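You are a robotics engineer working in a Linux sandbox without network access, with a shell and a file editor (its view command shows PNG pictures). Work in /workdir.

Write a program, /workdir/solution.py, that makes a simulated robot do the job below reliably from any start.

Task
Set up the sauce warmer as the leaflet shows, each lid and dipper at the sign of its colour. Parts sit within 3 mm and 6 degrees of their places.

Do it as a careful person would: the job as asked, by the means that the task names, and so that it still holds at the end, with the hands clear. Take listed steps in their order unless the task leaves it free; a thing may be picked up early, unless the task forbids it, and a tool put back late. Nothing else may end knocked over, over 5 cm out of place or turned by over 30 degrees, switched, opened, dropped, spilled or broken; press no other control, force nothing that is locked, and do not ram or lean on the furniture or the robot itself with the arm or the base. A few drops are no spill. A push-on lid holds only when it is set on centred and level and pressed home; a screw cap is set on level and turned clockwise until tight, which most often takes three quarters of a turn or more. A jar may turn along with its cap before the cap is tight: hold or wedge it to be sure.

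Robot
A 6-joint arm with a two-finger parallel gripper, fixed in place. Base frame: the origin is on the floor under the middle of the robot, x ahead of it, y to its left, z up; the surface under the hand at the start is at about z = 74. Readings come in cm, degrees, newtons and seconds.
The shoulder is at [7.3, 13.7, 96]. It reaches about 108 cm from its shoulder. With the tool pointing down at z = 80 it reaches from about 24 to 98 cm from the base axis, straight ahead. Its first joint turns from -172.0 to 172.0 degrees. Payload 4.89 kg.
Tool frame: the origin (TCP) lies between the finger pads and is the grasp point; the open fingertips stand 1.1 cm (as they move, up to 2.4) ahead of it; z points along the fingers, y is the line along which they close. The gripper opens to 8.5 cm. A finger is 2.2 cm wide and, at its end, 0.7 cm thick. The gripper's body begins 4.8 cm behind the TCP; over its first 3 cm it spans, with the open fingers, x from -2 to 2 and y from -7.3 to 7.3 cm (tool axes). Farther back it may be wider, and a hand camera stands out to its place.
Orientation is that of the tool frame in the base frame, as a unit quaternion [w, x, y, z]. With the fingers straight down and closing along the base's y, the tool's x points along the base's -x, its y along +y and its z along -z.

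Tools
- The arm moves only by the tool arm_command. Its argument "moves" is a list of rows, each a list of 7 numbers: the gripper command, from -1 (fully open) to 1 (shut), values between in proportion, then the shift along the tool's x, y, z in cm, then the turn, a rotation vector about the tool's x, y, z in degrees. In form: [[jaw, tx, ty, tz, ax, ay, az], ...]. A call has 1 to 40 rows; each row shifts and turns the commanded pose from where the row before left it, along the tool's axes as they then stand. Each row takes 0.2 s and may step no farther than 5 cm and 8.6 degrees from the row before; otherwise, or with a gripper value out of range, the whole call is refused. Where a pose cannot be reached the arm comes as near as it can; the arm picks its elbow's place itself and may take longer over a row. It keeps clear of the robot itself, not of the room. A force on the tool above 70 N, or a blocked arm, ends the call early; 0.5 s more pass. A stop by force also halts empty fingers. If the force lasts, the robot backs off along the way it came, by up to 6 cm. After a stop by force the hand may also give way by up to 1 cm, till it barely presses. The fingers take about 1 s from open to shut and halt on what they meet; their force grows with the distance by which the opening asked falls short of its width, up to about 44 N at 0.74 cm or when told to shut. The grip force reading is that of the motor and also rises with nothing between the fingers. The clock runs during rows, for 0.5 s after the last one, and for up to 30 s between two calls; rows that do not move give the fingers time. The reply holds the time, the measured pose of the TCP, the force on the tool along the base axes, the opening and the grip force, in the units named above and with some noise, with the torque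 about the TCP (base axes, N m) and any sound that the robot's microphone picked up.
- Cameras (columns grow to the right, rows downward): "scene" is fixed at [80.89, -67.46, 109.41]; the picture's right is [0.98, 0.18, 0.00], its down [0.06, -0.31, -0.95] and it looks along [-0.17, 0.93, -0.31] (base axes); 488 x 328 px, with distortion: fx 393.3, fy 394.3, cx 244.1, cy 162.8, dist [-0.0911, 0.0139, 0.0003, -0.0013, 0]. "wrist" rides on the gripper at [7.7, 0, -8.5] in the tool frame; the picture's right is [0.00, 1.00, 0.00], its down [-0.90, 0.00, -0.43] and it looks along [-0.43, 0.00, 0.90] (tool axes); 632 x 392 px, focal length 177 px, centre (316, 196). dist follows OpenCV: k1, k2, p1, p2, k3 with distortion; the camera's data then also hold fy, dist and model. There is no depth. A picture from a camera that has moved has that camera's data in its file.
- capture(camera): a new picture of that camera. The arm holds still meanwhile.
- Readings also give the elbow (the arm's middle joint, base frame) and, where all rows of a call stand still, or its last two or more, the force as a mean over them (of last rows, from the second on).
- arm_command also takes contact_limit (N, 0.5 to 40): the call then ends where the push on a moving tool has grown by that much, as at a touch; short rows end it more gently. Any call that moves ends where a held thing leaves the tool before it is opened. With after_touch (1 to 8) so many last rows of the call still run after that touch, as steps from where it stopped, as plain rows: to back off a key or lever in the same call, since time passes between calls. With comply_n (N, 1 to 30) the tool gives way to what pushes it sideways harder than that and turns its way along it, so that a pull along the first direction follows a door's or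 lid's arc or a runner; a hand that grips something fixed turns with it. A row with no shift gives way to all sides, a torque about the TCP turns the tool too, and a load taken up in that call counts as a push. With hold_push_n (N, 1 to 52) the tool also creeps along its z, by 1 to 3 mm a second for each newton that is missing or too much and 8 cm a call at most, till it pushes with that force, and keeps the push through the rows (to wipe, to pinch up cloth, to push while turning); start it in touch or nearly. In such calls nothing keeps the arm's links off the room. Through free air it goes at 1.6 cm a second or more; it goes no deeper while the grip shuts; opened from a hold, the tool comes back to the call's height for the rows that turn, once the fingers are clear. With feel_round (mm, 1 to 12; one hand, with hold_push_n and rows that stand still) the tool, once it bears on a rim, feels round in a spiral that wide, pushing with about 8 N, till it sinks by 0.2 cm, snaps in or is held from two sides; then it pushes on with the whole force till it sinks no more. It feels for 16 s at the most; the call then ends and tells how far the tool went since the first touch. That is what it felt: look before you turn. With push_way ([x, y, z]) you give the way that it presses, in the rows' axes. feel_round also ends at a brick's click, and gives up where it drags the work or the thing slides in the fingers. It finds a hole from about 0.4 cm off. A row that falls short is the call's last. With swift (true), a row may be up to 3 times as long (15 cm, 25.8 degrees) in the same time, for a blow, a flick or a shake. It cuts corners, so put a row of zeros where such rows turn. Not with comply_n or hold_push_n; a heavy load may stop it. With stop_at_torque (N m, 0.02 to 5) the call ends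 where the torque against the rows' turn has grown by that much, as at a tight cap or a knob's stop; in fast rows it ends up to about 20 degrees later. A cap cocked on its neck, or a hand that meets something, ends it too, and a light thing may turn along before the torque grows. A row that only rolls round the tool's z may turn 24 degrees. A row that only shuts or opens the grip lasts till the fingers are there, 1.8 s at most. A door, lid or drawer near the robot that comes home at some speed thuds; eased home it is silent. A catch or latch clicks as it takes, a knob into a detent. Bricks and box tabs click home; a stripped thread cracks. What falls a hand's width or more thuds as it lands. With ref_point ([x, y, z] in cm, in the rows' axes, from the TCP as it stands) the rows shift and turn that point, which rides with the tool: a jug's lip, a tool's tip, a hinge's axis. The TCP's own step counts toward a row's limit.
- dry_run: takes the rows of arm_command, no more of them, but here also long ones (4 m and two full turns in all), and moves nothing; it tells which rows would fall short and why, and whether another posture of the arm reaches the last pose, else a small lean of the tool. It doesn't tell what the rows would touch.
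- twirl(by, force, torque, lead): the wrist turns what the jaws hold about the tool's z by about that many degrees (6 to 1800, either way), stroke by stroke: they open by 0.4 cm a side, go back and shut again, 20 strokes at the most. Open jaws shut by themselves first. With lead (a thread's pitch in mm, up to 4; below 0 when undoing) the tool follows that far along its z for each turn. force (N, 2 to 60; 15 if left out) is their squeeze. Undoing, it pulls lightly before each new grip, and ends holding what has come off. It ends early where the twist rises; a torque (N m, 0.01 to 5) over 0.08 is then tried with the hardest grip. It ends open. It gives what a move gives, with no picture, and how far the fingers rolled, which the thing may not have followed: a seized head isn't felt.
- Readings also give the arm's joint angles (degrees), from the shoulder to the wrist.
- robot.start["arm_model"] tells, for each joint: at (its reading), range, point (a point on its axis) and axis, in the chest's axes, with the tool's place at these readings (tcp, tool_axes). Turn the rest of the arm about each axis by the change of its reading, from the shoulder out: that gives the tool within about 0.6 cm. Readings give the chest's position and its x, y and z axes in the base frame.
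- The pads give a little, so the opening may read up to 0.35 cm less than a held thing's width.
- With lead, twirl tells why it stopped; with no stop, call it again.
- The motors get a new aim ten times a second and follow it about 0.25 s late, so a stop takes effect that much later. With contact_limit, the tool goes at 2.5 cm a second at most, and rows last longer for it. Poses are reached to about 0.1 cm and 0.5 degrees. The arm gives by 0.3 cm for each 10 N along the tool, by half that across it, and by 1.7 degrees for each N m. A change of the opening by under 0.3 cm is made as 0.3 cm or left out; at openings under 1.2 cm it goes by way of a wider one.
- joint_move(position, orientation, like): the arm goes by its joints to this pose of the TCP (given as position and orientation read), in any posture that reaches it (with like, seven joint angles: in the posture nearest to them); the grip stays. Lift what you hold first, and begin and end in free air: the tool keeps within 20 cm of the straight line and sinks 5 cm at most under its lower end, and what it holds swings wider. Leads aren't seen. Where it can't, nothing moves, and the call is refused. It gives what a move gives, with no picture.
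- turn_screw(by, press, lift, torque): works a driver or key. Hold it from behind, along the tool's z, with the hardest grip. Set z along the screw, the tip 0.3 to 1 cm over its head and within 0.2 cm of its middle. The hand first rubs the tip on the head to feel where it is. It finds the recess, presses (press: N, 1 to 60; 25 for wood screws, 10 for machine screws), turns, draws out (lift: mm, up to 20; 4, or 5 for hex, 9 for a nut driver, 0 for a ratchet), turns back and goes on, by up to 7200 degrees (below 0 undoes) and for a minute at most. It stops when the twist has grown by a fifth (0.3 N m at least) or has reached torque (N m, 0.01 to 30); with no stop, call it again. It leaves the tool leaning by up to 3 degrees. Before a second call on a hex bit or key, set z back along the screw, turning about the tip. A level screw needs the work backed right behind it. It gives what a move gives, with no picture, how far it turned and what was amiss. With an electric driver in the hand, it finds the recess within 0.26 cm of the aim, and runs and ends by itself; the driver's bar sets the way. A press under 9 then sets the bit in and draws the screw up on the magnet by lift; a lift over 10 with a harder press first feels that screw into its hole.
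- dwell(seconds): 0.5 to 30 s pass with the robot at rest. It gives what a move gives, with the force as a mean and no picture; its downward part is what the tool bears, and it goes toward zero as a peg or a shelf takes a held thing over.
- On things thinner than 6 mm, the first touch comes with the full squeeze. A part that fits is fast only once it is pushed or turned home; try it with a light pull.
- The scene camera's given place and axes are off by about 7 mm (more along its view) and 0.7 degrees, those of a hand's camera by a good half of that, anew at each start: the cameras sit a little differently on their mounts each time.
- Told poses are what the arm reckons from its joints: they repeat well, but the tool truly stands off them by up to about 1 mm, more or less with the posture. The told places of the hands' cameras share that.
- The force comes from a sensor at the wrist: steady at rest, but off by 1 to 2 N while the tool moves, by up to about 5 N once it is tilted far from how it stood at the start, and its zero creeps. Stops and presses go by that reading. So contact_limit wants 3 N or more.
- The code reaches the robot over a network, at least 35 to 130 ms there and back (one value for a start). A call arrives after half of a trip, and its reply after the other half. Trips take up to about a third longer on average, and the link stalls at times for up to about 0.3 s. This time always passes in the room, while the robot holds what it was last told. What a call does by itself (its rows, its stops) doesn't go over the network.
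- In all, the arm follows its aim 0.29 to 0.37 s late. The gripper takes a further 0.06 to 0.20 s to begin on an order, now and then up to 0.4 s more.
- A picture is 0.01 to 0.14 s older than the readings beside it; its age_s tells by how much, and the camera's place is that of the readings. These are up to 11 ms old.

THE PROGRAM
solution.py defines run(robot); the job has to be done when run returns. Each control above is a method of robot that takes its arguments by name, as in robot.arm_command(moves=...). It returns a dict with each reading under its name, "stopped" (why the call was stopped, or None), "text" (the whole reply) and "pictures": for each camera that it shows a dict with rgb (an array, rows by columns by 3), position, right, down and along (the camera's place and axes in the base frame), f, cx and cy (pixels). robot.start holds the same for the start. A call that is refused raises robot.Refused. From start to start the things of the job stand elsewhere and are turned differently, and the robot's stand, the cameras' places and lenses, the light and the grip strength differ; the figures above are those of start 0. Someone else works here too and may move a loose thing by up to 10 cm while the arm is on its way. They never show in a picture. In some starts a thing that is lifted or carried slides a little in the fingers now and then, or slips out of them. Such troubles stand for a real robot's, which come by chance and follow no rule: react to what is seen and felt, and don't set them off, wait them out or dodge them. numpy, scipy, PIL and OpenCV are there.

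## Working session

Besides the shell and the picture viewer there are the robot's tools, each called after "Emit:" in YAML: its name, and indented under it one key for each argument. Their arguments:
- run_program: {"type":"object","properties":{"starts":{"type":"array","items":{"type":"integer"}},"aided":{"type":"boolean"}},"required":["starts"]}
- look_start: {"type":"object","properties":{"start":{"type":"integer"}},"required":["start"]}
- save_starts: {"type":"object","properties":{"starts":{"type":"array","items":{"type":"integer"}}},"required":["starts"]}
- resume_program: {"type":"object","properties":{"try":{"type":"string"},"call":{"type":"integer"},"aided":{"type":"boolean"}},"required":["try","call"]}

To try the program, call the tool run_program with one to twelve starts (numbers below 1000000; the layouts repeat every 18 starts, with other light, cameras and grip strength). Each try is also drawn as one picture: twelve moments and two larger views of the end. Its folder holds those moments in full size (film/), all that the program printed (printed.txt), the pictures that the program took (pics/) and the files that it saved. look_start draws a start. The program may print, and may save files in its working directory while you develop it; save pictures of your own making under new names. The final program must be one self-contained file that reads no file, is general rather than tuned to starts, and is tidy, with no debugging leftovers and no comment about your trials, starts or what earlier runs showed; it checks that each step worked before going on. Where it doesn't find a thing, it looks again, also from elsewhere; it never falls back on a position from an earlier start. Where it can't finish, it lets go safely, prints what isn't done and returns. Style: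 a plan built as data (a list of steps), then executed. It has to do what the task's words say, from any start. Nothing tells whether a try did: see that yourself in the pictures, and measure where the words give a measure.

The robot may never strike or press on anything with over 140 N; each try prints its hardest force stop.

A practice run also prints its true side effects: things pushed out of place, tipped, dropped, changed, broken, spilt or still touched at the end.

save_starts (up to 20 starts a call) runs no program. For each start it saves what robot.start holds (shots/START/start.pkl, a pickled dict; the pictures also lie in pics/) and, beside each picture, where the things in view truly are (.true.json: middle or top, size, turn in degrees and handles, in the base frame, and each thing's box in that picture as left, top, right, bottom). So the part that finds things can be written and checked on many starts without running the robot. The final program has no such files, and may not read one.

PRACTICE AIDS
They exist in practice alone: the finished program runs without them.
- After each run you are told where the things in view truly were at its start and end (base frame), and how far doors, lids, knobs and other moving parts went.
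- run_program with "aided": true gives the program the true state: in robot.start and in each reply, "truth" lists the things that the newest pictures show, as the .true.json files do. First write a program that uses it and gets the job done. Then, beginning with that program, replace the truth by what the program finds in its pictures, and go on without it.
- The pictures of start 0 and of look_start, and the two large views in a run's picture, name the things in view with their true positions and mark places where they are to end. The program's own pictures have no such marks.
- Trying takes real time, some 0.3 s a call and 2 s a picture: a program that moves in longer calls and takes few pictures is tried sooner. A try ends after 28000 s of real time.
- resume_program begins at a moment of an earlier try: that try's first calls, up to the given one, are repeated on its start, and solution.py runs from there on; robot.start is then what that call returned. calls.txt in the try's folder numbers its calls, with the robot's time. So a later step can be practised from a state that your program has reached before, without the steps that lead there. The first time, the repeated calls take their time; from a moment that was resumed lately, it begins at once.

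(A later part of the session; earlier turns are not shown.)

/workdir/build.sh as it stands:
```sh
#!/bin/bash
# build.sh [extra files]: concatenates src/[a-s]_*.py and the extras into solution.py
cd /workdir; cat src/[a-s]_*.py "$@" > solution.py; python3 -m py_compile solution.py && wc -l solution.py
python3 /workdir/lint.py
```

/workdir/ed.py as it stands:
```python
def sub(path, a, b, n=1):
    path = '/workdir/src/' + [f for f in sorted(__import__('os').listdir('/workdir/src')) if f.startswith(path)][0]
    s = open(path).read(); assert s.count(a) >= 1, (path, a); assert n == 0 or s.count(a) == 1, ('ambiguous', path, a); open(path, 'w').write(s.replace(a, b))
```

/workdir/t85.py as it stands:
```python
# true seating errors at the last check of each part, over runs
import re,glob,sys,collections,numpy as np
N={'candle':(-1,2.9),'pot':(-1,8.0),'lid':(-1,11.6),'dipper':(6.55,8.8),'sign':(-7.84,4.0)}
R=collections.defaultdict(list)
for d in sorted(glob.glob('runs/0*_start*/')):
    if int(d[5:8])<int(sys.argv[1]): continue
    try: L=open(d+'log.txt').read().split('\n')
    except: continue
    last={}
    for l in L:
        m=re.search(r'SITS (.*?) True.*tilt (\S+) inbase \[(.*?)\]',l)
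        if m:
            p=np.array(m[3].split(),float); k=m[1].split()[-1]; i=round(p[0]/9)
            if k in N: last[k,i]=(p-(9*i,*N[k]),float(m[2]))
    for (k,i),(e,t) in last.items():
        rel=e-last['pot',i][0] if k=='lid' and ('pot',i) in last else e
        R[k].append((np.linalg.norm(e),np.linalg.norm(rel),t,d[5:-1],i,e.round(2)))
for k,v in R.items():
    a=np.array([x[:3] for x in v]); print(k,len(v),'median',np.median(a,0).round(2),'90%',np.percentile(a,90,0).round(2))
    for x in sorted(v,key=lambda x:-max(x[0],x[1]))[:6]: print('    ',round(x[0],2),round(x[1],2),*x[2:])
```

```bash
cd /workdir && python3 t85.py 58 && echo ---- && python3 t85.py 35 | grep -A6 "^lid\|^pot" && grep -h "SITS" runs/058_start65/log.txt | grep -i "pot\|lid\|plate" | head -30
```

```text
candle 24 median [0.09 0.09 0.  ] 90% [0.12 0.12 0.  ]
     0.15 0.15 0.0 058_start66 1 [-0.1  -0.11  0.  ]
     0.13 0.13 0.0 058_start63 1 [ 0.12 -0.06  0.  ]
     0.13 0.13 0.0 058_start68 1 [-0.06  0.11  0.  ]
     0.11 0.11 0.0 058_start64 1 [0.   0.11 0.  ]
     0.11 0.11 0.0 058_start70 1 [0.   0.11 0.  ]
     0.11 0.11 0.0 058_start63 0 [0.07 0.08 0.  ]
pot 24 median [0.11 0.11 0.  ] 90% [0.17 0.17 0.  ]
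     0.23 0.23 0.0 058_start65 0 [0.06 0.22 0.  ]
     0.18 0.18 0.0 058_start69 1 [-0.18 -0.04  0.  ]
     0.18 0.18 0.0 058_start68 1 [ 0.13 -0.12  0.  ]
     0.17 0.17 0.0 058_start67 1 [ 0.05 -0.16  0.  ]
     0.16 0.16 0.0 058_start66 0 [-0.16  0.01  0.  ]
     0.16 0.16 0.0 058_start65 -1 [0.15 0.05 0.  ]
lid 24 median [0.12 0.07 0.  ] 90% [0.24 0.1  0.  ]
     0.3 0.14 0.0 058_start66 0 [-0.3   0.01  0.  ]
     0.29 0.1 0.0 058_start65 0 [-0.01  0.29  0.  ]
     0.25 0.11 0.0 058_start69 1 [-0.24  0.05  0.  ]
     0.24 0.09 0.0 058_start67 1 [ 0.12 -0.21  0.  ]
     0.22 0.1 0.0 058_start70 0 [-0.2 -0.1  0. ]
     0.17 0.01 0.0 058_start68 1 [ 0.13 -0.11  0.  ]
dipper 24 median [0.08 0.08 0.  ] 90% [0.13 0.13 0.  ]
     0.14 0.14 0.0 058_start65 1 [-0.05 -0.13  0.  ]
     0.13 0.13 0.0 058_start68 0 [0.07 0.11 0.  ]
     0.13 0.13 0.0 058_start63 1 [-0.09  0.09  0.  ]
     0.12 0.12 0.0 058_start67 1 [-0.08  0.09  0.  ]
     0.12 0.12 0.0 058_start69 1 [-0.09 -0.08  0.  ]
     0.11 0.11 0.0 058_start64 -1 [-0.09  0.07  0.  ]
sign 24 median [0.06 0.06 0.  ] 90% [0.11 0.11 0.  ]
     0.14 0.14 0.0 058_start66 1 [-0.14 -0.01  0.  ]
     0.11 0.11 0.0 058_start69 1 [-0.11  0.03  0.  ]
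     0.11 0.11 0.0 058_start70 0 [0.1  0.04 0.  ]
     0.1 0.1 0.0 058_start70 1 [0.1  0.03 0.  ]
     0.09 0.09 0.0 058_start63 -1 [-0.06  0.07  0.  ]
     0.09 0.09 0.0 058_start67 -1 [-0.06  0.07  0.  ]
----
pot 116 median [0.11 0.11 0.  ] 90% [0.19 0.19 0.  ]
     0.28 0.28 0.0 038_start23 0 [-0.2 -0.2  0. ]
     0.25 0.25 0.0 043_start15 1 [-0.24  0.06  0.  ]
     0.25 0.25 0.0 052_start41 1 [-0.22  0.11  0.  ]
     0.23 0.23 0.0 037_start27 0 [0.07 0.22 0.  ]
     0.23 0.23 0.0 058_start65 0 [0.06 0.22 0.  ]
     0.22 0.22 0.0 035_start32 -1 [-0.07  0.21  0.  ]
lid 114 median [0.1 0.1 0. ] 90% [0.21 0.14 0.  ]
     0.16 0.31 2.0 052_start39 1 [ 0.12 -0.03  0.1 ]
     0.14 0.31 0.0 038_start23 1 [-0.08  0.11  0.  ]
     0.26 0.31 2.0 054_start48 0 [-0.23 -0.06  0.1 ]
     0.23 0.3 2.0 037_start35 0 [-0.06  0.2   0.1 ]
     0.3 0.14 0.0 058_start66 0 [-0.3   0.01  0.  ]
     0.29 0.1 0.0 058_start65 0 [-0.01  0.29  0.  ]
[211]   SITS plate True [-0.01  0.06 -0.09] [-0.5 -0.  -0.1] 
[237]   SITS pot True [-0.04 -0.1  -0.03] [-0.1  0.3 -0. ] | true [ 0.13 -0.01 -0.18] tilt 0 inbase [-8.85 -0.95  8.  ]
[256]   SITS pot True [ 0.11 -0.18 -0.  ] [-0.2  0.8 -0. ] | true [ 0.08  0.01 -0.21] tilt 0 inbase [ 0.06 -0.78  8.  ]
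[277]   SITS pot True [ 0.04 -0.01 -0.01] [-0.2  0.5 -0. ] | true [ 0.11  0.06 -0.2 ] tilt 0 inbase [ 8.97 -0.92  8.  ]
[295]   SITS yellow lid True [-0.1  -0.14 -0.02] [ 0.4 -0.2 -0. ] | true [ 0.14 -0.02 -0.25] tilt 0 inbase [-8.85 -0.97 11.6 ]
[314]   SITS green lid True [ 0.15 -0.23 -0.02] [ 0.4 -0.4  0. ] | true [ 0.05  0.04 -0.25] tilt 0 inbase [-0.01 -0.71 11.6 ]
[335]   SITS red lid True [-0.04 -0.02 -0.02] [ 0.5 -0.6 -0. ] | true [ 0.04  0.1  -0.25] tilt 0 inbase [ 8.97 -0.93 11.6 ]
[486]   SITS yellow lid True [-0.1  -0.19 -0.08] [ 0.5 -0.4 -0. ] | true [ 0.1  -0.07 -0.19] tilt 0 inbase [-8.86 -0.91 11.6 ]
[486]   SITS green lid True [ 0.16 -0.18 -0.11] [-0.4  0.2 -0. ] | true [ 0.11  0.01 -0.16] tilt 0 inbase [-0.01 -0.71 11.6 ]
[486]   SITS red lid True [-0.05  0.03 -0.14] [-0.4  0.2 -0. ] | true [ 0.08  0.08 -0.13] tilt 0 inbase [ 8.97 -0.93 11.6 ]
```

```bash
cd /workdir && cat src/x_debug.py | head -150
```

```text
# ---- development only
import pickle, time, os, sys, traceback
np.set_printoptions(precision=2, suppress=True, linewidth=200)
_L = open('log.txt', 'w', buffering=1); _S = dict(n=0, W=None, step='', fits=[], calls=0, done=[], troubles=0)
_RES = open('/workdir/resume.txt').read().strip() if os.path.exists('/workdir/resume.txt') else None
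_MAXT = int(open('/workdir/maxtrouble.txt').read()) if os.path.exists('/workdir/maxtrouble.txt') else 999
def LOG(*a): print(f"[{_S['calls']}]", *a, file=_L)
_KEYS = 'clock,position,orientation,ft_force,mean force,wrist_torque,gripper_width,grip_force,joint angles,elbow,joints allow a turn about the tool\'s z of,chest position,chest axes'.split(',')
class _Robot:
    def __init__(s, r, start): s.r = r; s.start = start; s.Refused = r.Refused
    def __getattr__(s, n):
        def f(**k):
            rep = getattr(s.r, n)(**k); _S['calls'] += 1
            if isinstance(rep, dict) and rep.get('truth'): _S['truth'] = rep['truth']
            if n == 'arm_command':
                _S['rep'] = rep; extra = [l for l in rep['text'].strip().split('\n') if l.split(':')[0] not in _KEYS and not l.startswith('stopped')]
                if extra or rep['stopped'] and 'as much as was asked' not in rep['stopped']: LOG('   CMD', {a: b for a, b in k.items() if a != 'moves'}, rep['stopped'], '|', extra)
            if n == 'dry_run' and 'fall short' in rep['text']: LOG('   DRY', rep['text'][:100])
            return rep
        return f
_look = Arm.look
def look(s):
    v = _look(s); v.n = _S['calls']; v.opening = s.opening; v.tool = s.pose; return v
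Arm.look = look
def rel(a, b, shape):
    d = inverse(a) @ b; return f"{moved(d, shape.middle) - shape.middle} {spin_of(d).round(1)}"
def keep(tag, thing, views, before, pose=None):
    W = _S['W']; _S['fits'].append(dict(tag=tag, step=_S['step'], kind=thing.kind.name, before=before, pose=(thing.pose if pose is None else pose).copy(), views=[(v.n, v.opening, v.tool) for v in views], mount=W.arm.mount.pose, board=W.world.board, place=thing.place,
        carried=[(W.world.load.kind.name, p) for _, p in (views[0].carried if views else []) if W.world.load and thing is not W.world.load],
        others=[(t.kind.name, t.pose.copy()) for t in W.world.things if t is not thing], stands=[(t.kind.name, p) for t, (_, p) in W.world.stands.items()]))
def wrap(cls, name):
    def deco(g):
        f = getattr(cls, name); setattr(cls, name, lambda s, *a, **k: g(f, s, *a, **k))
    return deco
def mm(m): return f'e{m.edges:.2f} c{m.colours:.1f} s{m.shown:.1f}'
@wrap(Scout, 'refit')
def _(f, s, thing, views, *a, **k):
    b = thing.pose.copy(); r = f(s, thing, views, *a, **k); m = match(thing.kind.shape, thing.pose, views, s.world.bodies(thing))
    keep('refit', thing, views, b)
    if not r or gap(b, thing.pose)[0] > .1 or m.support < .45: LOG('  refit', thing.kind.name, r, mm(m), rel(b, thing.pose, thing.kind.shape))
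    return r
@wrap(Scout, 'has_left')
def _(f, s, thing, views):
    r = f(s, thing, views)
    if r: LOG('  LEFT', thing.kind.name, mm(match(thing.kind.shape, thing.pose, views, s.world.bodies(thing)))); keep('left', thing, views, thing.pose)
    return r
@wrap(Worker, 'check_hold')
def _(f, s, **k):
    h0 = s.world.carried[1]; v = f(s, **k); b = s.arm.pose @ h0; t = s.world.load; c, v.carried = v.carried, []; p = c[0][1]; m = match(s.world.grasp.profile or t.kind.shape, p, [v], s.world.bodies()); keep('hold', t, [v], b, p); v.carried = c
    R = s.arm.pose[:3, :3]; g = gap(p, b); t.pose = p
    LOG('  hold' if g[0] < (.25 if k or s.world.grasp.wedging else .001) and g[1] < 3 else '  SLID', f'w{s.arm.opening:.2f}', mm(m), (p - b)[:3, 3] @ R, (spin_of(p @ inverse(b)) @ R).round(1), truly(t)); return v
_lh = likeliest_hold
def likeliest_hold(held, slides, glances):
    r = _lh(held, slides, glances)
    if len(glances) > 1 and r is held: LOG('  no slide after all')
    return r
@wrap(Worker, 'pick')
def _(f, s, T):
    g = T.grasp; a, b = T.source @ g.tool, T.goal @ g.tool
    LOG(f"{_S['step']}: pick at {moved(inverse(s.world.board), T.thing.middle).round(1)} tilt {angle_between(T.source[:3,2],Z):.0f} cost {T.cost:.1f} w{g.width} lean {angle_between(a[:3,2],-Z):.0f}/{angle_between(b[:3,2],-Z):.0f} clr {s.world.pick_clearance(T.thing,g,T.source):.1f}/{s.world.place_clearance(T.thing,g,T.goal):.1f} hid {s.world.hidden(T.thing, raised(T.goal, T.thing.kind.entry + .5), g):.1f}")
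    return f(s, T)
@wrap(World, 'way_up')
def _(f, s, start, pose):
    r = f(s, start, pose)
    if len(r) != len(s.way_out(s.load, pose, s.grasp)): LOG('  SIDESTEP', (r[1] - r[0])[:3, 3] @ s.board[:3, :3])
    return r
@wrap(Worker, 'is_home')
def _(f, s, goal):
    r = f(s, goal); LOG('  home', r, (s.arm.pose @ s.world.carried[1] - goal)[:3, 3] @ s.scout.base.pose[:3, :3], 'stopped' if s.arm.stopped else 'no stop'); return r
def truly(t):
    T = [u for u in _S.get('truth', []) if all(w in u['name'] for w in t.kind.name.split())]
    if not T: return ''
    u = min(T, key=lambda u: norm(u['centre'] - t.middle)); R = _S['W'].scout.base.pose[:3, :3]; B = [b for b in _S['truth'] if 'base' in b['name']]
    if B: _S['tb'] = shift(*B[0]['centre'][:2], B[0]['foot_top_z'][0]) @ spin(B[0]['yaw'] * Z)
    return f"| true {(u['centre'] - t.middle) @ R} tilt {u['tilt']}" + (f" inbase {(u['centre'] - _S['tb'][:3, 3]) @ spin(heading(_S['W'].scout.base.pose) * Z)[:3, :3]}" if 'tb' in _S and t.place is not None else '')
@wrap(Worker, 'check_seat')
def _(f, s, t, views):
    p = t.place; f(s, t, views); q, t.place = t.place, p
    LOG('  SITS', t.kind.name, q is not None and not t.lost, rel(s.scout.base.pose @ p, t.pose, t.kind.shape), truly(t)); t.place = q
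@wrap(Scout, 'examine')
def _(f, s, t, pose, views):
    n = len(views); f(s, t, pose, views); keep('exam', t, views[n:] or views, pose); LOG('  examine', t.kind.name, not t.lost, mm(match(t.kind.shape, t.pose, views[n:] or views, s.world.bodies(t))), rel(pose, t.pose, t.kind.shape), truly(t))
def dump(s):
    w = s.world; T = w.things + ([w.load] if w.load else [])
    pickle.dump(dict(things=[(t.kind.name, t.pose, t.place, t.lost) for t in T], stands={T.index(t): p for t, (_, p) in w.stands.items()}, board=w.board, mount=s.arm.mount.pose, jaw=s.arm.jaw,
        calls=_S['calls'], start={k: v for k, v in s.arm.robot.start.items() if k != 'pictures'}, rep={k: v for k, v in _S['rep'].items() if k != 'pictures'},
        v2=1, load=w.load and (w.grasp.tool, w.grasp.width, w.grasp.cost, w.grasp.sidle, w.grasp.wedging, w.grasp.grounded, w.grasp.rearing, w.grasp.profile is not None), mk=w.load and w.grasp.makeshift), open(f"state{_S['calls']}.pkl", 'wb'))
def restore(s, D):
    w = s.world; T = [Thing(s.scout.kinds[n], p, pl, h and 'v2' in D) for n, p, pl, h in D['things']]; w.things = list(T); s.scout.base = [t for t in T if t.kind.name == 'base'][0]
    w.stands = {T[i]: (T[i].kind.stand, p) for i, p in D['stands'].items()}; w.board = D['board']; w.furniture = [table_shape()]; s.arm.mount.pose = D['mount']; s.arm.jaw = D['jaw']; s.arm.note(D['rep'])
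    _S['calls'] = D['calls']; _S['rep'] = D['rep']
    if D['load']: w.load = w.things.pop(); w.grasp = Grasp(*D['load'][:7], makeshift=D.get('mk', False), profile=next(g.profile for g in w.load.kind.grasps if g.profile) if D['load'][7] else None)
@wrap(Worker, 'attempt')
def _(f, s, step):
    dump(s); _S['step'] = step.name; return f(s, step)
@wrap(Worker, 'recover')
def _(f, s, tr):
    if tr: LOG(' TROUBLE', tr, moved(inverse(s.world.board), s.arm.pose[:3, 3]).round(1)); _S['troubles'] += 1
    if _S['troubles'] > _MAXT: raise KeyboardInterrupt
    if tr and s.world.load: dump(s)
    return f(s, tr)
@wrap(Worker, '__init__')
def _(f, s, *a):
    _S['W'] = s; return f(s, *a)
@wrap(Scout, 'find_again')
def _(f, s, t, *a):
    b = t.middle; r = f(s, t, *a); LOG('  found again', t.kind.name, moved(inverse(s.world.board), b).round(1), '->', moved(inverse(s.world.board), t.middle).round(1), f'tilt {angle_between(t.pose[:3,2],Z):.0f}'); return r
@wrap(Scout, 'candidates')
def _(f, s, t, sweep, seats=()):
    keep('cand', t, sweep.views, t.pose); _S['fits'][-1].update(seats=list(seats), grid=(sweep.grid[0, 0, :2], sweep.grid[-1, -1, :2], sweep.cell), lost=[u.lost for u in s.world.things if u is not t]); r = f(s, t, sweep, seats)
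    LOG('  cands', [f"{mm(x)} {moved(inverse(s.world.board) @ x.pose, t.kind.shape.middle).round(1)} t{angle_between(x.pose[:3,2],Z):.0f}" for x in r[:3]]); return r
@wrap(Scout, 'find_all')
def _(f, s, w):
    if _RES:
        W = _S['W']; restore(W, pickle.load(open('/workdir/' + _RES, 'rb')))
        if W.world.load: W.recover(None)
        return
    r = f(s, w); LOG('board', s.world.board[:3, 3], round(heading(s.world.board), 1), 'mount', s.arm.mount.pose[:3, 3], spin_of(s.arm.mount.pose), 'base', s.base.pose[:3, 3], spin_of(spin(-heading(s.base.pose) * Z) @ s.base.pose)); return r
_search = search
def search(sweep, kind, rests, count, *a, **k):
    t = time.process_time(); r = _search(sweep, kind, rests, count, *a, **k)
    if len(r) < count or min(x.support for x in r) < .45 or _S['step']: LOG('  search', kind.name, len(rests), [mm(x) for x in r], f'{time.process_time()-t:.0f}s')
    return r
import json
_INJ = json.load(open('/workdir/inject.txt')) if os.path.exists('/workdir/inject.txt') else None
if _INJ:
    _S.update(tried=collections.Counter(), quit=set(), per=collections.Counter())
    @wrap(Worker, 'undone')
    def _(f, s):
        bad = set(_S['quit'])
        for st in s.plan:
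            if bad & set(st.onto): bad.add(st.name)
        return [st for st in f(s) if st.name not in bad and any(t.kind.name == st.kind and t.place is None for t in s.world.things + [s.world.load] * bool(s.world.load)) + (not s.world.things) and not any(w in st.name for w in _INJ['skip'])]
    @wrap(Worker, 'recover')
    def _(f, s, tr):
        if tr:
            _S['per'][_S['step']] += 9 if 'any more' in str(tr) else 3 if 'no grasp' in str(tr) else 0 if 'test drop' in str(tr) else 1
            if _S['per'][_S['step']] > 7:
                LOG(' QUIT', _S['step'], tr); _S['quit'].add(_S['step']); _S['step'] = ''
                if s.world.load and s.holds(): s.put_aside()
                if 'any more' in str(tr): s.world.things[:] = [t for t in s.world.things if not t.lost]; _S['gone'] = _S.get('gone', 0) + 1
                if _S.get('gone', 0) > 1: raise KeyboardInterrupt
                for t in s.world.things: t.lost = False
                return
        return f(s, tr)
    @wrap(Worker, 'insert')
    def _(f, s, step):
        if 'rng' not in _S: _S['rng'] = np.random.default_rng(int(1000 * abs(s.world.board[0, 3])) + _INJ.get('seed', 0))
```

```bash
cd /workdir && python3 -c "
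from ed import sub
sub('b_', 'entry=0.5, play=0.02, steady', 'entry=0.5, play=0.06, steady')" && ./build.sh src/x_debug.py && ls inject.txt resume.txt 2>&1
```

```text
2528 solution.py
long lines: []
ls: cannot access 'inject.txt': No such file or directory
ls: cannot access 'resume.txt': No such file or directory
```

Emit:
run_program:
  starts: [71,72,73,74,75,76,77,78,79,80,81,82]
  aided: true

```text
start 71: the program ran to its end; ended at 1061 s after 517 calls; force stops 0; side effects: none; picture: runs/059_start71/film.png
truly, at the start (base frame, cm): warmer base middle [59.2, 30.0, 77.0], turned -56.0 degrees; warming candle middle [36.7, 24.4, 76.1], turned 12.0 degrees; sauce pot middle [13.1, 47.6, 77.6], turned 145.0 degrees; yellow knob lid middle [88.4, -1.8, 76.3], turned 174.0 degrees; yellow dipper middle [93.6, 28.9, 75.1], turned 125.0 degrees; yellow dhal sign middle [66.5, -0.7, 77.2], turned -45.0 degrees; warming candle middle [41.2, 18.6, 76.1], turned -161.0 degrees; sauce pot middle [25.2, 63.8, 77.2], turned -20.0 degrees; green knob lid middle [95.1, 13.8, 76.4], turned -171.0 degrees; green dipper middle [72.5, 6.9, 82.0], turned 18.0 degrees; green chutney sign middle [70.4, 3.2, 77.2], turned -45.0 degrees; warming candle middle [47.6, 12.8, 76.1], turned -146.0 degrees; sauce pot middle [35.2, 73.1, 77.3], turned -9.0 degrees; red knob lid middle [77.1, -10.5, 76.6], turned 124.0 degrees; red dipper middle [79.8, 14.3, 82.0], turned 65.0 degrees; red sambal sign middle [60.1, 5.7, 77.2], turned -45.0 degrees
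truly, at the end (base frame, cm): warmer base middle [59.2, 30.0, 77.0], turned -56.0 degrees; sauce pot middle [53.3, 36.9, 83.0], turned 110.0 degrees; yellow knob lid middle [53.3, 36.9, 86.6], turned -154.0 degrees; yellow dipper middle [59.6, 41.2, 83.8], turned -56.0 degrees; yellow dhal sign middle [47.7, 33.2, 79.0], turned 124.0 degrees; sauce pot middle [58.3, 29.5, 83.0], turned -79.0 degrees; green knob lid middle [58.4, 29.4, 86.6], turned -166.0 degrees; green dipper middle [64.6, 33.8, 83.8], turned -56.0 degrees; green chutney sign middle [52.7, 25.7, 79.0], turned -56.0 degrees; sauce pot middle [63.4, 22.0, 83.0], turned -40.0 degrees; red knob lid middle [63.4, 22.0, 86.6], turned 159.0 degrees; red dipper middle [69.7, 26.2, 83.8], turned -56.0 degrees; red sambal sign middle [57.7, 18.3, 79.0], turned -56.0 degrees; end panel middle [66.1, 17.9, 81.4], turned -56.0 degrees; end panel middle [50.5, 41.1, 81.4], turned -56.0 degrees; pot rack middle [58.3, 29.6, 85.0], turned -56.0 degrees
the warmer is set up

start 72: the program ran to its end; ended at 1023 s after 479 calls; force stops 0; side effects: none; picture: runs/059_start72/film.png
truly, at the start (base frame, cm): warmer base middle [50.9, 28.7, 77.0], turned 133.0 degrees; warming candle middle [40.5, 18.7, 76.1], turned -144.0 degrees; sauce pot middle [11.4, 48.7, 77.4], turned -52.0 degrees; yellow knob lid middle [82.7, -7.3, 76.3], turned -119.0 degrees; yellow dipper middle [92.0, 22.6, 75.9], turned -57.0 degrees; yellow dhal sign middle [62.8, -4.5, 77.2], turned -45.0 degrees; warming candle middle [56.8, -7.0, 75.7], turned -17.0 degrees; sauce pot middle [23.3, 52.1, 77.6], turned -45.0 degrees; green knob lid middle [91.2, 1.4, 76.3], turned 138.0 degrees; green dipper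 middle [70.9, 1.8, 82.0], turned -121.0 degrees; green chutney sign middle [66.7, -0.5, 77.2], turned -45.0 degrees; warming candle middle [42.3, 7.5, 75.7], turned 159.0 degrees; sauce pot middle [28.1, 61.9, 77.6], turned -147.0 degrees; red knob lid middle [72.8, -17.4, 76.3], turned 79.0 degrees; red dipper middle [77.2, 8.2, 82.0], turned 53.0 degrees; red sambal sign middle [56.4, 1.9, 77.2], turned -45.0 degrees
truly, at the end (base frame, cm): warmer base middle [50.9, 28.7, 77.0], turned 133.0 degrees; warming candle middle [57.8, 22.7, 77.9], turned -147.0 degrees; sauce pot middle [45.5, 36.0, 83.0], turned -109.0 degrees; yellow knob lid middle [57.7, 22.8, 86.6], turned -92.0 degrees; yellow dipper middle [52.3, 17.6, 83.8], turned 133.0 degrees; yellow dhal sign middle [62.7, 27.4, 79.0], turned 133.0 degrees; warming candle middle [51.6, 29.3, 77.9], turned 26.0 degrees; sauce pot middle [51.6, 29.3, 83.0], turned -92.0 degrees; green knob lid middle [51.7, 29.3, 86.6], turned 118.0 degrees; green dipper middle [46.1, 24.1, 83.8], turned 133.0 degrees; green chutney sign middle [56.6, 34.0, 79.0], turned -47.0 degrees; warming candle middle [45.5, 35.9, 77.9], turned -157.0 degrees; sauce pot middle [57.7, 22.8, 83.0], turned -166.0 degrees; red knob lid middle [45.5, 36.0, 86.6], turned 136.0 degrees; red dipper middle [40.0, 30.8, 83.8], turned 136.0 degrees; red sambal sign middle [50.5, 40.6, 79.0], turned -47.0 degrees
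the warmer is set up

start 73: the program ran to its end; ended at 993 s after 491 calls; force stops 0; side effects: none; picture: runs/059_start73/film.png
truly, at the start (base frame, cm): warmer base middle [45.5, -23.5, 77.0], turned -90.0 degrees; warming candle middle [32.9, -21.4, 76.1], turned 179.0 degrees; sauce pot middle [27.0, 17.4, 77.6], turned 14.0 degrees; yellow knob lid middle [39.9, -65.7, 76.6], turned 138.0 degrees; yellow dipper middle [64.0, -53.0, 75.9], turned -90.0 degrees; yellow dhal sign middle [26.5, -52.5, 77.2], turned -90.0 degrees; warming candle middle [20.5, -7.5, 75.7], turned -27.0 degrees; sauce pot middle [38.4, 19.7, 77.6], turned -81.0 degrees; green knob lid middle [52.8, -65.7, 76.6], turned 45.0 degrees; green dipper middle [38.7, -49.5, 82.0], turned -7.0 degrees; green chutney sign middle [32.0, -52.5, 77.2], turned -90.0 degrees; warming candle middle [22.7, -35.2, 76.1], turned -115.0 degrees; sauce pot middle [54.9, 22.3, 77.2], turned 48.0 degrees; red knob lid middle [26.3, -68.9, 76.3], turned -72.0 degrees; red dipper middle [45.4, -52.5, 82.0], turned -90.0 degrees; red sambal sign middle [26.5, -43.5, 77.2], turned -90.0 degrees
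truly, at the end (base frame, cm): warmer base middle [45.5, -23.5, 77.0], turned -90.0 degrees; warming candle middle [44.5, -14.6, 77.9], turned -136.0 degrees; sauce pot middle [44.6, -32.5, 83.0], turned -50.0 degrees; yellow knob lid middle [44.5, -14.5, 86.6], turned 168.0 degrees; yellow dipper middle [52.1, -14.6, 83.8], turned -90.0 degrees; yellow dhal sign middle [37.7, -14.5, 79.0], turned 90.0 degrees; sauce pot middle [44.5, -14.5, 83.0], turned -120.0 degrees; green knob lid middle [44.7, -23.4, 86.6], turned 60.0 degrees; green dipper middle [52.1, -23.6, 83.8], turned -90.0 degrees; green chutney sign middle [37.7, -23.5, 79.0], turned -90.0 degrees; warming candle middle [44.4, -23.6, 77.9], turned -84.0 degrees; sauce pot middle [44.7, -23.4, 83.0], turned -14.0 degrees; red knob lid middle [44.7, -32.5, 86.6], turned -42.0 degrees; red dipper middle [52.1, -32.4, 83.8], turned -90.0 degrees; red sambal sign middle [37.7, -32.6, 79.0], turned 90.0 degrees; end panel middle [44.5, -37.5, 81.4], turned -90.0 degrees
the warmer is set up

start 74: the program ran to its end; ended at 862 s after 418 calls; force stops 0; side effects: none; picture: runs/059_start74/film.png
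truly, at the start (base frame, cm): warmer base middle [61.6, 30.1, 77.0], turned -55.0 degrees; warming candle middle [44.1, 26.1, 76.1], turned -144.0 degrees; sauce pot middle [17.0, 44.3, 77.6], turned 23.0 degrees; yellow knob lid middle [85.8, -2.3, 76.6], turned -45.0 degrees; yellow dipper middle [89.4, 13.2, 82.0], turned 146.0 degrees; yellow dhal sign middle [70.0, -4.2, 77.2], turned -45.0 degrees; warming candle middle [46.1, 11.5, 75.7], turned 106.0 degrees; sauce pot middle [23.2, 55.0, 77.2], turned -45.0 degrees; green knob lid middle [97.2, 3.1, 76.6], turned -104.0 degrees; green dipper middle [79.8, 2.6, 82.0], turned -151.0 degrees; green chutney sign middle [73.9, -0.4, 77.2], turned -45.0 degrees; warming candle middle [65.6, -8.3, 75.7], turned 162.0 degrees; sauce pot middle [42.2, 62.6, 77.6], turned -166.0 degrees; red knob lid middle [79.3, -15.6, 76.6], turned 62.0 degrees; red dipper middle [80.2, 10.8, 82.0], turned -137.0 degrees; red sambal sign middle [63.6, 2.1, 77.2], turned -45.0 degrees
truly, at the end (base frame, cm): warmer base middle [61.6, 30.1, 77.0], turned -55.0 degrees; sauce pot middle [60.8, 29.5, 83.0], turned -23.0 degrees; yellow knob lid middle [55.6, 36.9, 86.6], turned -10.0 degrees; yellow dipper middle [61.9, 41.2, 83.8], turned -55.0 degrees; yellow dhal sign middle [50.1, 33.0, 79.0], turned -55.0 degrees; sauce pot middle [66.0, 22.1, 83.0], turned -95.0 degrees; green knob lid middle [60.8, 29.5, 86.6], turned -70.0 degrees; green dipper middle [67.0, 33.9, 83.8], turned -55.0 degrees; green chutney sign middle [55.2, 25.7, 79.0], turned -55.0 degrees; sauce pot middle [55.6, 36.9, 83.0], turned 134.0 degrees; red knob lid middle [66.0, 22.1, 86.6], turned 81.0 degrees; red dipper middle [72.1, 26.5, 83.8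], turned -54.0 degrees; red sambal sign middle [60.3, 18.3, 79.0], turned -55.0 degrees; end panel middle [52.8, 41.1, 81.4], turned -55.0 degrees; end panel middle [68.8, 18.1, 81.4], turned -55.0 degrees; pot rack middle [60.8, 29.5, 85.0], turned -55.0 degrees
the warmer is set up

start 75: the program ran to its end; ended at 1195 s after 552 calls; force stops 0; side effects: none; picture: runs/059_start75/film.png
truly, at the start (base frame, cm): warmer base middle [62.9, 29.7, 77.0], turned -45.0 degrees; warming candle middle [47.5, 24.5, 76.1], turned 165.0 degrees; sauce pot middle [22.8, 44.4, 77.6], turned -45.0 degrees; yellow knob lid middle [87.5, -4.7, 76.6], turned -100.0 degrees; yellow dipper middle [92.9, 29.3, 75.9], turned -47.0 degrees; warming candle middle [42.4, 17.4, 76.1], turned -125.0 degrees; sauce pot middle [29.0, 53.9, 77.6], turned 128.0 degrees; green knob lid middle [101.2, 4.1, 76.3], turned 77.0 degrees; green dipper middle [74.4, 5.4, 82.0], turned -39.0 degrees; green chutney sign middle [73.9, -0.4, 77.2], turned -45.0 degrees; warming candle middle [61.6, 10.0, 76.1], turned 19.0 degrees; sauce pot middle [44.1, 63.1, 77.6], turned -43.0 degrees; red knob lid middle [77.6, -10.5, 76.6], turned -45.0 degrees; red dipper middle [81.1, 7.7, 82.0], turned -45.0 degrees; red sambal sign middle [63.6, 2.1, 77.2], turned -45.0 degrees; end panel middle [71.6, 9.0, 79.6], turned -45.0 degrees
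truly, at the end (base frame, cm): warmer base middle [62.9, 29.7, 77.0], turned -45.0 degrees; sauce pot middle [56.1, 35.4, 83.0], turned -63.0 degrees; yellow knob lid middle [56.1, 35.4, 86.6], turned -130.0 degrees; yellow dipper middle [61.1, 40.7, 83.8], turned -45.0 degrees; yellow dhal sign middle [51.0, 30.6, 79.0], turned 135.0 degrees; sauce pot middle [62.4, 29.1, 83.0], turned 87.0 degrees; green knob lid middle [62.4, 29.1, 86.6], turned 67.0 degrees; green dipper middle [67.6, 34.4, 83.8], turned -46.0 degrees; green chutney sign middle [57.5, 24.2, 79.0], turned -45.0 degrees; sauce pot middle [68.6, 22.6, 83.0], turned -56.0 degrees; red knob lid middle [68.6, 22.6, 86.6], turned -15.0 degrees; red dipper middle [73.9, 28.0, 83.8], turned -45.0 degrees; red sambal sign middle [63.7, 17.8, 79.0], turned -45.0 degrees; end panel middle [72.1, 19.1, 81.4], turned -45.0 degrees; end panel middle [52.4, 39.0, 81.4], turned -45.0 degrees; pot rack middle [62.3, 29.1, 85.0], turned -45.0 degrees
the warmer is set up

start 76: the program ran to its end; ended at 862 s after 427 calls; force stops 0; side effects: none; picture: runs/059_start76/film.png
truly, at the start (base frame, cm): warmer base middle [59.9, 23.3, 77.0], turned -44.0 degrees; warming candle middle [57.6, -6.4, 76.1], turned 130.0 degrees; sauce pot middle [19.6, 37.5, 77.6], turned -44.0 degrees; yellow knob lid middle [83.2, -8.4, 76.6], turned -44.0 degrees; yellow dipper middle [85.6, 11.4, 82.0], turned -133.0 degrees; yellow dhal sign middle [67.5, -10.6, 77.2], turned -44.0 degrees; warming candle middle [36.4, 19.8, 76.1], turned -24.0 degrees; sauce pot middle [27.6, 45.7, 77.6], turned -44.0 degrees; green knob lid middle [90.9, 5.7, 76.6], turned 55.0 degrees; green dipper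 middle [75.8, -4.4, 82.0], turned -165.0 degrees; green chutney sign middle [71.3, -6.6, 77.2], turned -44.0 degrees; warming candle middle [46.9, 18.1, 76.1], turned -141.0 degrees; sauce pot middle [36.9, 56.9, 77.6], turned 76.0 degrees; red knob lid middle [78.1, -22.4, 76.4], turned 149.0 degrees; red dipper middle [79.4, 4.1, 82.0], turned -65.0 degrees; red sambal sign middle [61.0, -4.3, 77.2], turned -44.0 degrees
truly, at the end (base frame, cm): warmer base middle [59.9, 23.3, 77.0], turned -44.0 degrees; warming candle middle [59.2, 22.6, 77.9], turned 161.0 degrees; sauce pot middle [52.8, 28.9, 83.0], turned -77.0 degrees; yellow knob lid middle [52.7, 28.9, 86.6], turned -14.0 degrees; yellow dipper middle [58.0, 34.2, 83.8], turned -44.0 degrees; yellow dhal sign middle [48.1, 23.9, 79.0], turned -44.0 degrees; warming candle middle [52.8, 28.9, 77.9], turned -24.0 degrees; sauce pot middle [65.7, 16.3, 83.0], turned -63.0 degrees; green knob lid middle [59.3, 22.6, 86.6], turned 71.0 degrees; green dipper middle [64.4, 27.9, 83.8], turned -44.0 degrees; green chutney sign middle [54.5, 17.7, 79.0], turned -44.0 degrees; sauce pot middle [59.3, 22.5, 83.0], turned 35.0 degrees; red knob lid middle [65.7, 16.3, 86.6], turned 179.0 degrees; red dipper middle [71.0, 21.8, 83.8], turned -43.0 degrees; red sambal sign middle [60.9, 11.5, 79.0], turned -44.0 degrees; end panel middle [49.2, 32.4, 81.4], turned -44.0 degrees
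the warmer is set up

start 77: the program ran to its end; ended at 1251 s after 627 calls; force stops 0; side effects: none; picture: runs/059_start77/film.png
truly, at the start (base frame, cm): warmer base middle [57.4, 21.2, 77.0], turned -46.0 degrees; warming candle middle [58.0, 1.1, 76.1], turned 6.0 degrees; sauce pot middle [10.2, 39.1, 77.2], turned 64.0 degrees; yellow knob lid middle [77.7, -14.3, 76.6], turned -112.0 degrees; yellow dipper middle [84.5, 8.2, 82.0], turned 47.0 degrees; yellow dhal sign middle [64.1, -12.8, 77.2], turned -46.0 degrees; warming candle middle [42.5, 16.5, 76.1], turned -145.0 degrees; sauce pot middle [26.1, 41.9, 77.6], turned 131.0 degrees; green knob lid middle [93.4, -3.8, 76.6], turned 12.0 degrees; green dipper middle [72.4, -4.7, 82.0], turned -46.0 degrees; green chutney sign middle [68.0, -9.0, 77.2], turned -46.0 degrees; warming candle middle [30.4, 13.8, 75.8], turned 105.0 degrees; sauce pot middle [30.4, 54.4, 77.6], turned 127.0 degrees; red knob lid middle [67.9, -22.5, 76.6], turned 174.0 degrees; red dipper middle [79.6, -0.6, 82.0], turned -34.0 degrees; red sambal sign middle [57.8, -6.4, 77.2], turned -46.0 degrees
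truly, at the end (base frame, cm): warmer base middle [57.5, 21.2, 77.0], turned -46.0 degrees; warming candle middle [56.7, 20.6, 77.9], turned 21.0 degrees; sauce pot middle [63.0, 14.2, 83.0], turned 13.0 degrees; yellow knob lid middle [50.5, 27.0, 86.6], turned -62.0 degrees; yellow dipper middle [55.9, 32.3, 83.8], turned -45.0 degrees; yellow dhal sign middle [45.6, 22.2, 79.0], turned 134.0 degrees; warming candle middle [50.4, 27.0, 77.9], turned -143.0 degrees; sauce pot middle [50.5, 27.0, 83.0], turned 61.0 degrees; green knob lid middle [56.8, 20.6, 86.6], turned 27.0 degrees; green dipper middle [62.2, 25.8, 83.8], turned -45.0 degrees; green chutney sign middle [51.9, 15.8, 79.0], turned -46.0 degrees; warming candle middle [63.0, 14.2, 77.9], turned 151.0 degrees; sauce pot middle [56.8, 20.6, 83.0], turned 120.0 degrees; red knob lid middle [63.0, 14.2, 86.6], turned -155.0 degrees; red dipper middle [68.4, 19.4, 83.8], turned -46.0 degrees; red sambal sign middle [58.1, 9.3, 79.0], turned -46.0 degrees
top plate: it slipped out of the fingers
middle pot: the arm was stopped on its way: stopped in row 7: the held thing left the tool; the commanded pose is now the measured one
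yellow lid: the arm was stopped on its way: stopped in row 5: the held thing left the tool; the commanded pose is now the measured one
the warmer is set up

start 78: the program ran to its end; ended at 853 s after 422 calls; force stops 0; side effects: none; picture: runs/059_start78/film.png
truly, at the start (base frame, cm): warmer base middle [58.2, 12.1, 77.0], turned -45.0 degrees; warming candle middle [36.5, 3.9, 76.1], turned 75.0 degrees; sauce pot middle [13.8, 25.8, 77.6], turned 147.0 degrees; yellow knob lid middle [81.0, -19.9, 76.6], turned -45.0 degrees; yellow dipper middle [87.3, -3.3, 82.0], turned 131.0 degrees; yellow dhal sign middle [65.3, -21.9, 77.2], turned -45.0 degrees; warming candle middle [46.9, -4.7, 76.1], turned 26.0 degrees; sauce pot middle [22.7, 40.7, 77.3], turned -90.0 degrees; green knob lid middle [91.4, -11.5, 76.6], turned 32.0 degrees; green dipper middle [73.5, -13.6, 82.0], turned -45.0 degrees; green chutney sign middle [69.2, -18.0, 77.2], turned -45.0 degrees; warming candle middle [48.6, 3.7, 76.1], turned 151.0 degrees; sauce pot middle [34.5, 48.4, 77.6], turned -29.0 degrees; red knob lid middle [74.6, -36.1, 76.2], turned 165.0 degrees; red dipper middle [78.6, -8.5, 82.0], turned -45.0 degrees; red sambal sign middle [58.9, -15.5, 77.2], turned -45.0 degrees
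truly, at the end (base frame, cm): warmer base middle [58.2, 12.1, 77.0], turned -45.0 degrees; warming candle middle [57.5, 11.3, 77.9], turned 90.0 degrees; sauce pot middle [63.8, 5.0, 83.0], turned -38.0 degrees; yellow knob lid middle [51.1, 17.7, 86.6], turned -14.0 degrees; yellow dipper middle [56.5, 23.1, 83.8], turned -46.0 degrees; yellow dhal sign middle [46.3, 12.9, 79.0], turned -45.0 degrees; warming candle middle [51.1, 17.8, 77.9], turned 57.0 degrees; sauce pot middle [57.5, 11.4, 83.0], turned -154.0 degrees; green knob lid middle [57.4, 11.4, 86.6], turned 47.0 degrees; green dipper middle [62.8, 16.7, 83.8], turned -45.0 degrees; green chutney sign middle [52.7, 6.6, 79.0], turned -45.0 degrees; sauce pot middle [51.1, 17.7, 83.0], turned -55.0 degrees; red knob lid middle [63.8, 5.1, 86.6], turned -167.0 degrees; red dipper middle [69.2, 10.4, 83.8], turned -44.0 degrees; red sambal sign middle [59.0, 0.2, 79.0], turned -45.0 degrees; end panel middle [67.4, 1.4, 81.4], turned -45.0 degrees
the warmer is set up

start 79: the program ran to its end; ended at 826 s after 426 calls; force stops 0; side effects: none; picture: runs/059_start79/film.png
truly, at the start (base frame, cm): warmer base middle [56.3, 14.3, 77.0], turned -46.0 degrees; warming candle middle [34.0, 9.6, 76.1], turned 17.0 degrees; sauce pot middle [14.2, 30.5, 77.6], turned -70.0 degrees; yellow knob lid middle [81.9, -17.7, 76.6], turned 86.0 degrees; yellow dipper middle [83.3, -3.8, 82.0], turned -91.0 degrees; yellow dhal sign middle [62.7, -19.8, 77.2], turned -46.0 degrees; warming candle middle [38.4, -0.5, 76.1], turned -129.0 degrees; sauce pot middle [21.7, 40.8, 77.6], turned 22.0 degrees; green knob lid middle [94.0, -8.1, 76.3], turned -61.0 degrees; green dipper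 middle [68.6, -9.0, 82.0], turned -79.0 degrees; green chutney sign middle [66.7, -16.0, 77.2], turned -46.0 degrees; warming candle middle [49.1, -7.5, 76.1], turned 70.0 degrees; sauce pot middle [29.3, 51.8, 77.2], turned 163.0 degrees; red knob lid middle [69.0, -32.6, 76.6], turned -140.0 degrees; red dipper middle [74.1, -3.8, 82.0], turned -136.0 degrees; red sambal sign middle [56.5, -13.3, 77.2], turned -46.0 degrees
truly, at the end (base frame, cm): warmer base middle [56.3, 14.3, 77.0], turned -46.0 degrees; warming candle middle [61.8, 7.2, 77.9], turned 17.0 degrees; sauce pot middle [62.0, 7.1, 83.0], turned -136.0 degrees; yellow knob lid middle [49.4, 20.2, 86.6], turned 117.0 degrees; yellow dipper middle [54.9, 25.3, 83.8], turned -47.0 degrees; yellow dhal sign middle [44.5, 15.3, 79.0], turned -46.0 degrees; warming candle middle [49.5, 20.1, 77.9], turned -98.0 degrees; sauce pot middle [49.4, 20.2, 83.0], turned 3.0 degrees; green knob lid middle [55.7, 13.8, 86.6], turned -47.0 degrees; green dipper middle [61.1, 18.8, 83.8], turned -46.0 degrees; green chutney sign middle [50.8, 8.8, 79.0], turned -46.0 degrees; warming candle middle [55.6, 13.7, 77.9], turned 101.0 degrees; sauce pot middle [55.7, 13.8, 83.0], turned 111.0 degrees; red knob lid middle [62.0, 7.2, 86.6], turned -110.0 degrees; red dipper middle [67.4, 12.3, 83.8], turned -47.0 degrees; red sambal sign middle [56.9, 2.4, 79.0], turned -46.0 degrees
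the warmer is set up

start 80: the program ran to its end; ended at 980 s after 487 calls; force stops 0; side effects: none; picture: runs/059_start80/film.png
truly, at the start (base frame, cm): warmer base middle [50.8, 26.3, 77.0], turned -45.0 degrees; warming candle middle [48.5, 6.2, 76.1], turned -160.0 degrees; sauce pot middle [10.5, 40.7, 77.6], turned -45.0 degrees; yellow knob lid middle [78.4, -10.1, 76.3], turned 175.0 degrees; yellow dipper middle [76.4, 11.0, 82.0], turned -45.0 degrees; yellow dhal sign middle [58.2, -7.5, 77.2], turned -45.0 degrees; warming candle middle [44.8, 12.9, 76.1], turned -80.0 degrees; sauce pot middle [19.3, 51.1, 77.6], turned -44.0 degrees; green knob lid middle [89.5, 5.1, 76.3], turned -63.0 degrees; green dipper middle [66.3, 0.8, 82.0], turned -45.0 degrees; green chutney sign middle [62.0, -3.6, 77.2], turned -45.0 degrees; warming candle middle [37.8, 21.1, 76.1], turned -49.0 degrees; sauce pot middle [25.2, 58.9, 77.6], turned -48.0 degrees; red knob lid middle [66.4, -16.8, 76.6], turned -122.0 degrees; red dipper middle [71.4, 5.9, 82.0], turned -45.0 degrees; red sambal sign middle [51.7, -1.2, 77.2], turned -45.0 degrees
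truly, at the end (base frame, cm): warmer base middle [50.8, 26.3, 77.0], turned -45.0 degrees; warming candle middle [43.7, 31.9, 77.9], turned -144.0 degrees; sauce pot middle [50.1, 25.6, 83.0], turned -90.0 degrees; yellow knob lid middle [43.8, 32.0, 86.6], turned -141.0 degrees; yellow dipper middle [48.9, 37.4, 83.8], turned -45.0 degrees; yellow dhal sign middle [39.0, 27.1, 79.0], turned -45.0 degrees; warming candle middle [50.1, 25.6, 77.9], turned -64.0 degrees; sauce pot middle [56.5, 19.3, 83.0], turned -84.0 degrees; green knob lid middle [50.1, 25.7, 86.6], turned -47.0 degrees; green dipper middle [55.5, 31.0, 83.8], turned -44.0 degrees; green chutney sign middle [45.3, 20.8, 79.0], turned -44.0 degrees; warming candle middle [56.5, 19.4, 77.9], turned -19.0 degrees; sauce pot middle [43.8, 32.0, 83.0], turned -46.0 degrees; red knob lid middle [56.5, 19.4, 86.6], turned -92.0 degrees; red dipper middle [61.9, 24.7, 83.8], turned -45.0 degrees; red sambal sign middle [51.8, 14.5, 79.0], turned -44.0 degrees
left pot: it slipped out of the fingers
the warmer is set up

start 81: the program ran to its end; ended at 1117 s after 538 calls; force stops 0; side effects: none; picture: runs/059_start81/film.png
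truly, at the start (base frame, cm): warmer base middle [63.8, 27.9, 77.0], turned -45.0 degrees; warming candle middle [43.2, 16.4, 76.1], turned 130.0 degrees; sauce pot middle [17.3, 42.8, 77.6], turned -55.0 degrees; yellow knob lid middle [93.1, -2.8, 76.6], turned -92.0 degrees; yellow dipper middle [100.7, 20.9, 75.7], turned -42.0 degrees; yellow dhal sign middle [70.9, -6.0, 77.2], turned -45.0 degrees; warming candle middle [48.3, 22.3, 76.1], turned -48.0 degrees; sauce pot middle [31.8, 50.8, 77.6], turned -45.0 degrees; green knob lid middle [101.0, 8.1, 76.2], turned 101.0 degrees; green dipper middle [78.9, 0.5, 82.0], turned -17.0 degrees; green chutney sign middle [74.8, -2.2, 77.2], turned -45.0 degrees; warming candle middle [66.1, -9.5, 75.7], turned -25.0 degrees; sauce pot middle [44.8, 63.2, 77.4], turned -78.0 degrees; red knob lid middle [81.5, -15.2, 76.6], turned 8.0 degrees; red dipper middle [83.8, 9.7, 82.0], turned 8.0 degrees; red sambal sign middle [64.5, 0.3, 77.2], turned -45.0 degrees
truly, at the end (base frame, cm): warmer base middle [63.8, 27.9, 77.0], turned -45.0 degrees; warming candle middle [63.1, 27.2, 77.9], turned 145.0 degrees; sauce pot middle [63.1, 27.2, 83.0], turned -84.0 degrees; yellow knob lid middle [56.7, 33.4, 86.6], turned -62.0 degrees; yellow dipper middle [62.1, 39.0, 83.8], turned -45.0 degrees; yellow dhal sign middle [51.9, 28.8, 79.0], turned 136.0 degrees; warming candle middle [56.8, 33.5, 77.9], turned -48.0 degrees; sauce pot middle [56.7, 33.5, 83.0], turned -57.0 degrees; green knob lid middle [63.1, 27.2, 86.6], turned 144.0 degrees; green dipper middle [68.4, 32.5, 83.8], turned -45.0 degrees; green chutney sign middle [58.3, 22.4, 79.0], turned -45.0 degrees; sauce pot middle [69.5, 20.8, 83.0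], turned -114.0 degrees; red knob lid middle [69.4, 20.8, 86.6], turned 39.0 degrees; red dipper middle [74.7, 26.2, 83.8], turned -45.0 degrees; red sambal sign middle [64.7, 16.1, 79.0], turned -45.0 degrees; end panel middle [53.3, 37.1, 81.4], turned -45.0 degrees
the warmer is set up

start 82: the program ran to its end; ended at 1104 s after 532 calls; force stops 0; side effects: none; picture: runs/059_start82/film.png
truly, at the start (base frame, cm): warmer base middle [45.5, -23.5, 77.0], turned -90.0 degrees; warming candle middle [31.7, -23.4, 76.1], turned -169.0 degrees; sauce pot middle [26.4, 17.0, 77.6], turned 127.0 degrees; yellow knob lid middle [42.3, -64.2, 76.6], turned 163.0 degrees; yellow dipper middle [55.9, -48.6, 82.0], turned 25.0 degrees; yellow dhal sign middle [26.5, -52.5, 77.2], turned -90.0 degrees; warming candle middle [20.9, -7.3, 75.8], turned 125.0 degrees; sauce pot middle [39.5, 17.0, 77.6], turned 51.0 degrees; green knob lid middle [56.7, -58.8, 76.5], turned -164.0 degrees; green dipper middle [36.3, -50.0, 82.0], turned 51.0 degrees; green chutney sign middle [32.0, -52.5, 77.2], turned -90.0 degrees; warming candle middle [30.9, -13.3, 76.1], turned -96.0 degrees; sauce pot middle [52.8, 19.1, 77.6], turned 100.0 degrees; red knob lid middle [22.3, -63.3, 76.6], turned 150.0 degrees; red dipper middle [45.4, -52.5, 82.0], turned -90.0 degrees; red sambal sign middle [26.5, -43.5, 77.2], turned -90.0 degrees
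truly, at the end (base frame, cm): warmer base middle [45.5, -23.5, 77.0], turned -90.0 degrees; warming candle middle [44.5, -14.4, 77.9], turned -138.0 degrees; sauce pot middle [44.6, -32.5, 83.0], turned 66.0 degrees; yellow knob lid middle [44.5, -14.5, 86.6], turned -170.0 degrees; yellow dipper middle [52.1, -14.5, 83.8], turned -91.0 degrees; yellow dhal sign middle [37.7, -14.4, 79.0], turned -90.0 degrees; warming candle middle [44.5, -32.4, 77.9], turned 166.0 degrees; sauce pot middle [44.5, -14.5, 83.0], turned 18.0 degrees; green knob lid middle [44.5, -23.5, 86.6], turned -164.0 degrees; green dipper middle [52.1, -23.5, 83.8], turned -90.0 degrees; green chutney sign middle [37.7, -23.5, 79.0], turned -90.0 degrees; warming candle middle [44.6, -23.5, 77.9], turned -77.0 degrees; sauce pot middle [44.4, -23.5, 83.0], turned 49.0 degrees; red knob lid middle [44.6, -32.4, 86.6], turned 178.0 degrees; red dipper middle [52.1, -32.5, 83.8], turned -90.0 degrees; red sambal sign middle [37.7, -32.5, 79.0], turned 90.0 degrees
red lid: the arm was stopped on its way: stopped in row 7: the held thing left the tool; the commanded pose is now the measured one
the warmer is set up
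```

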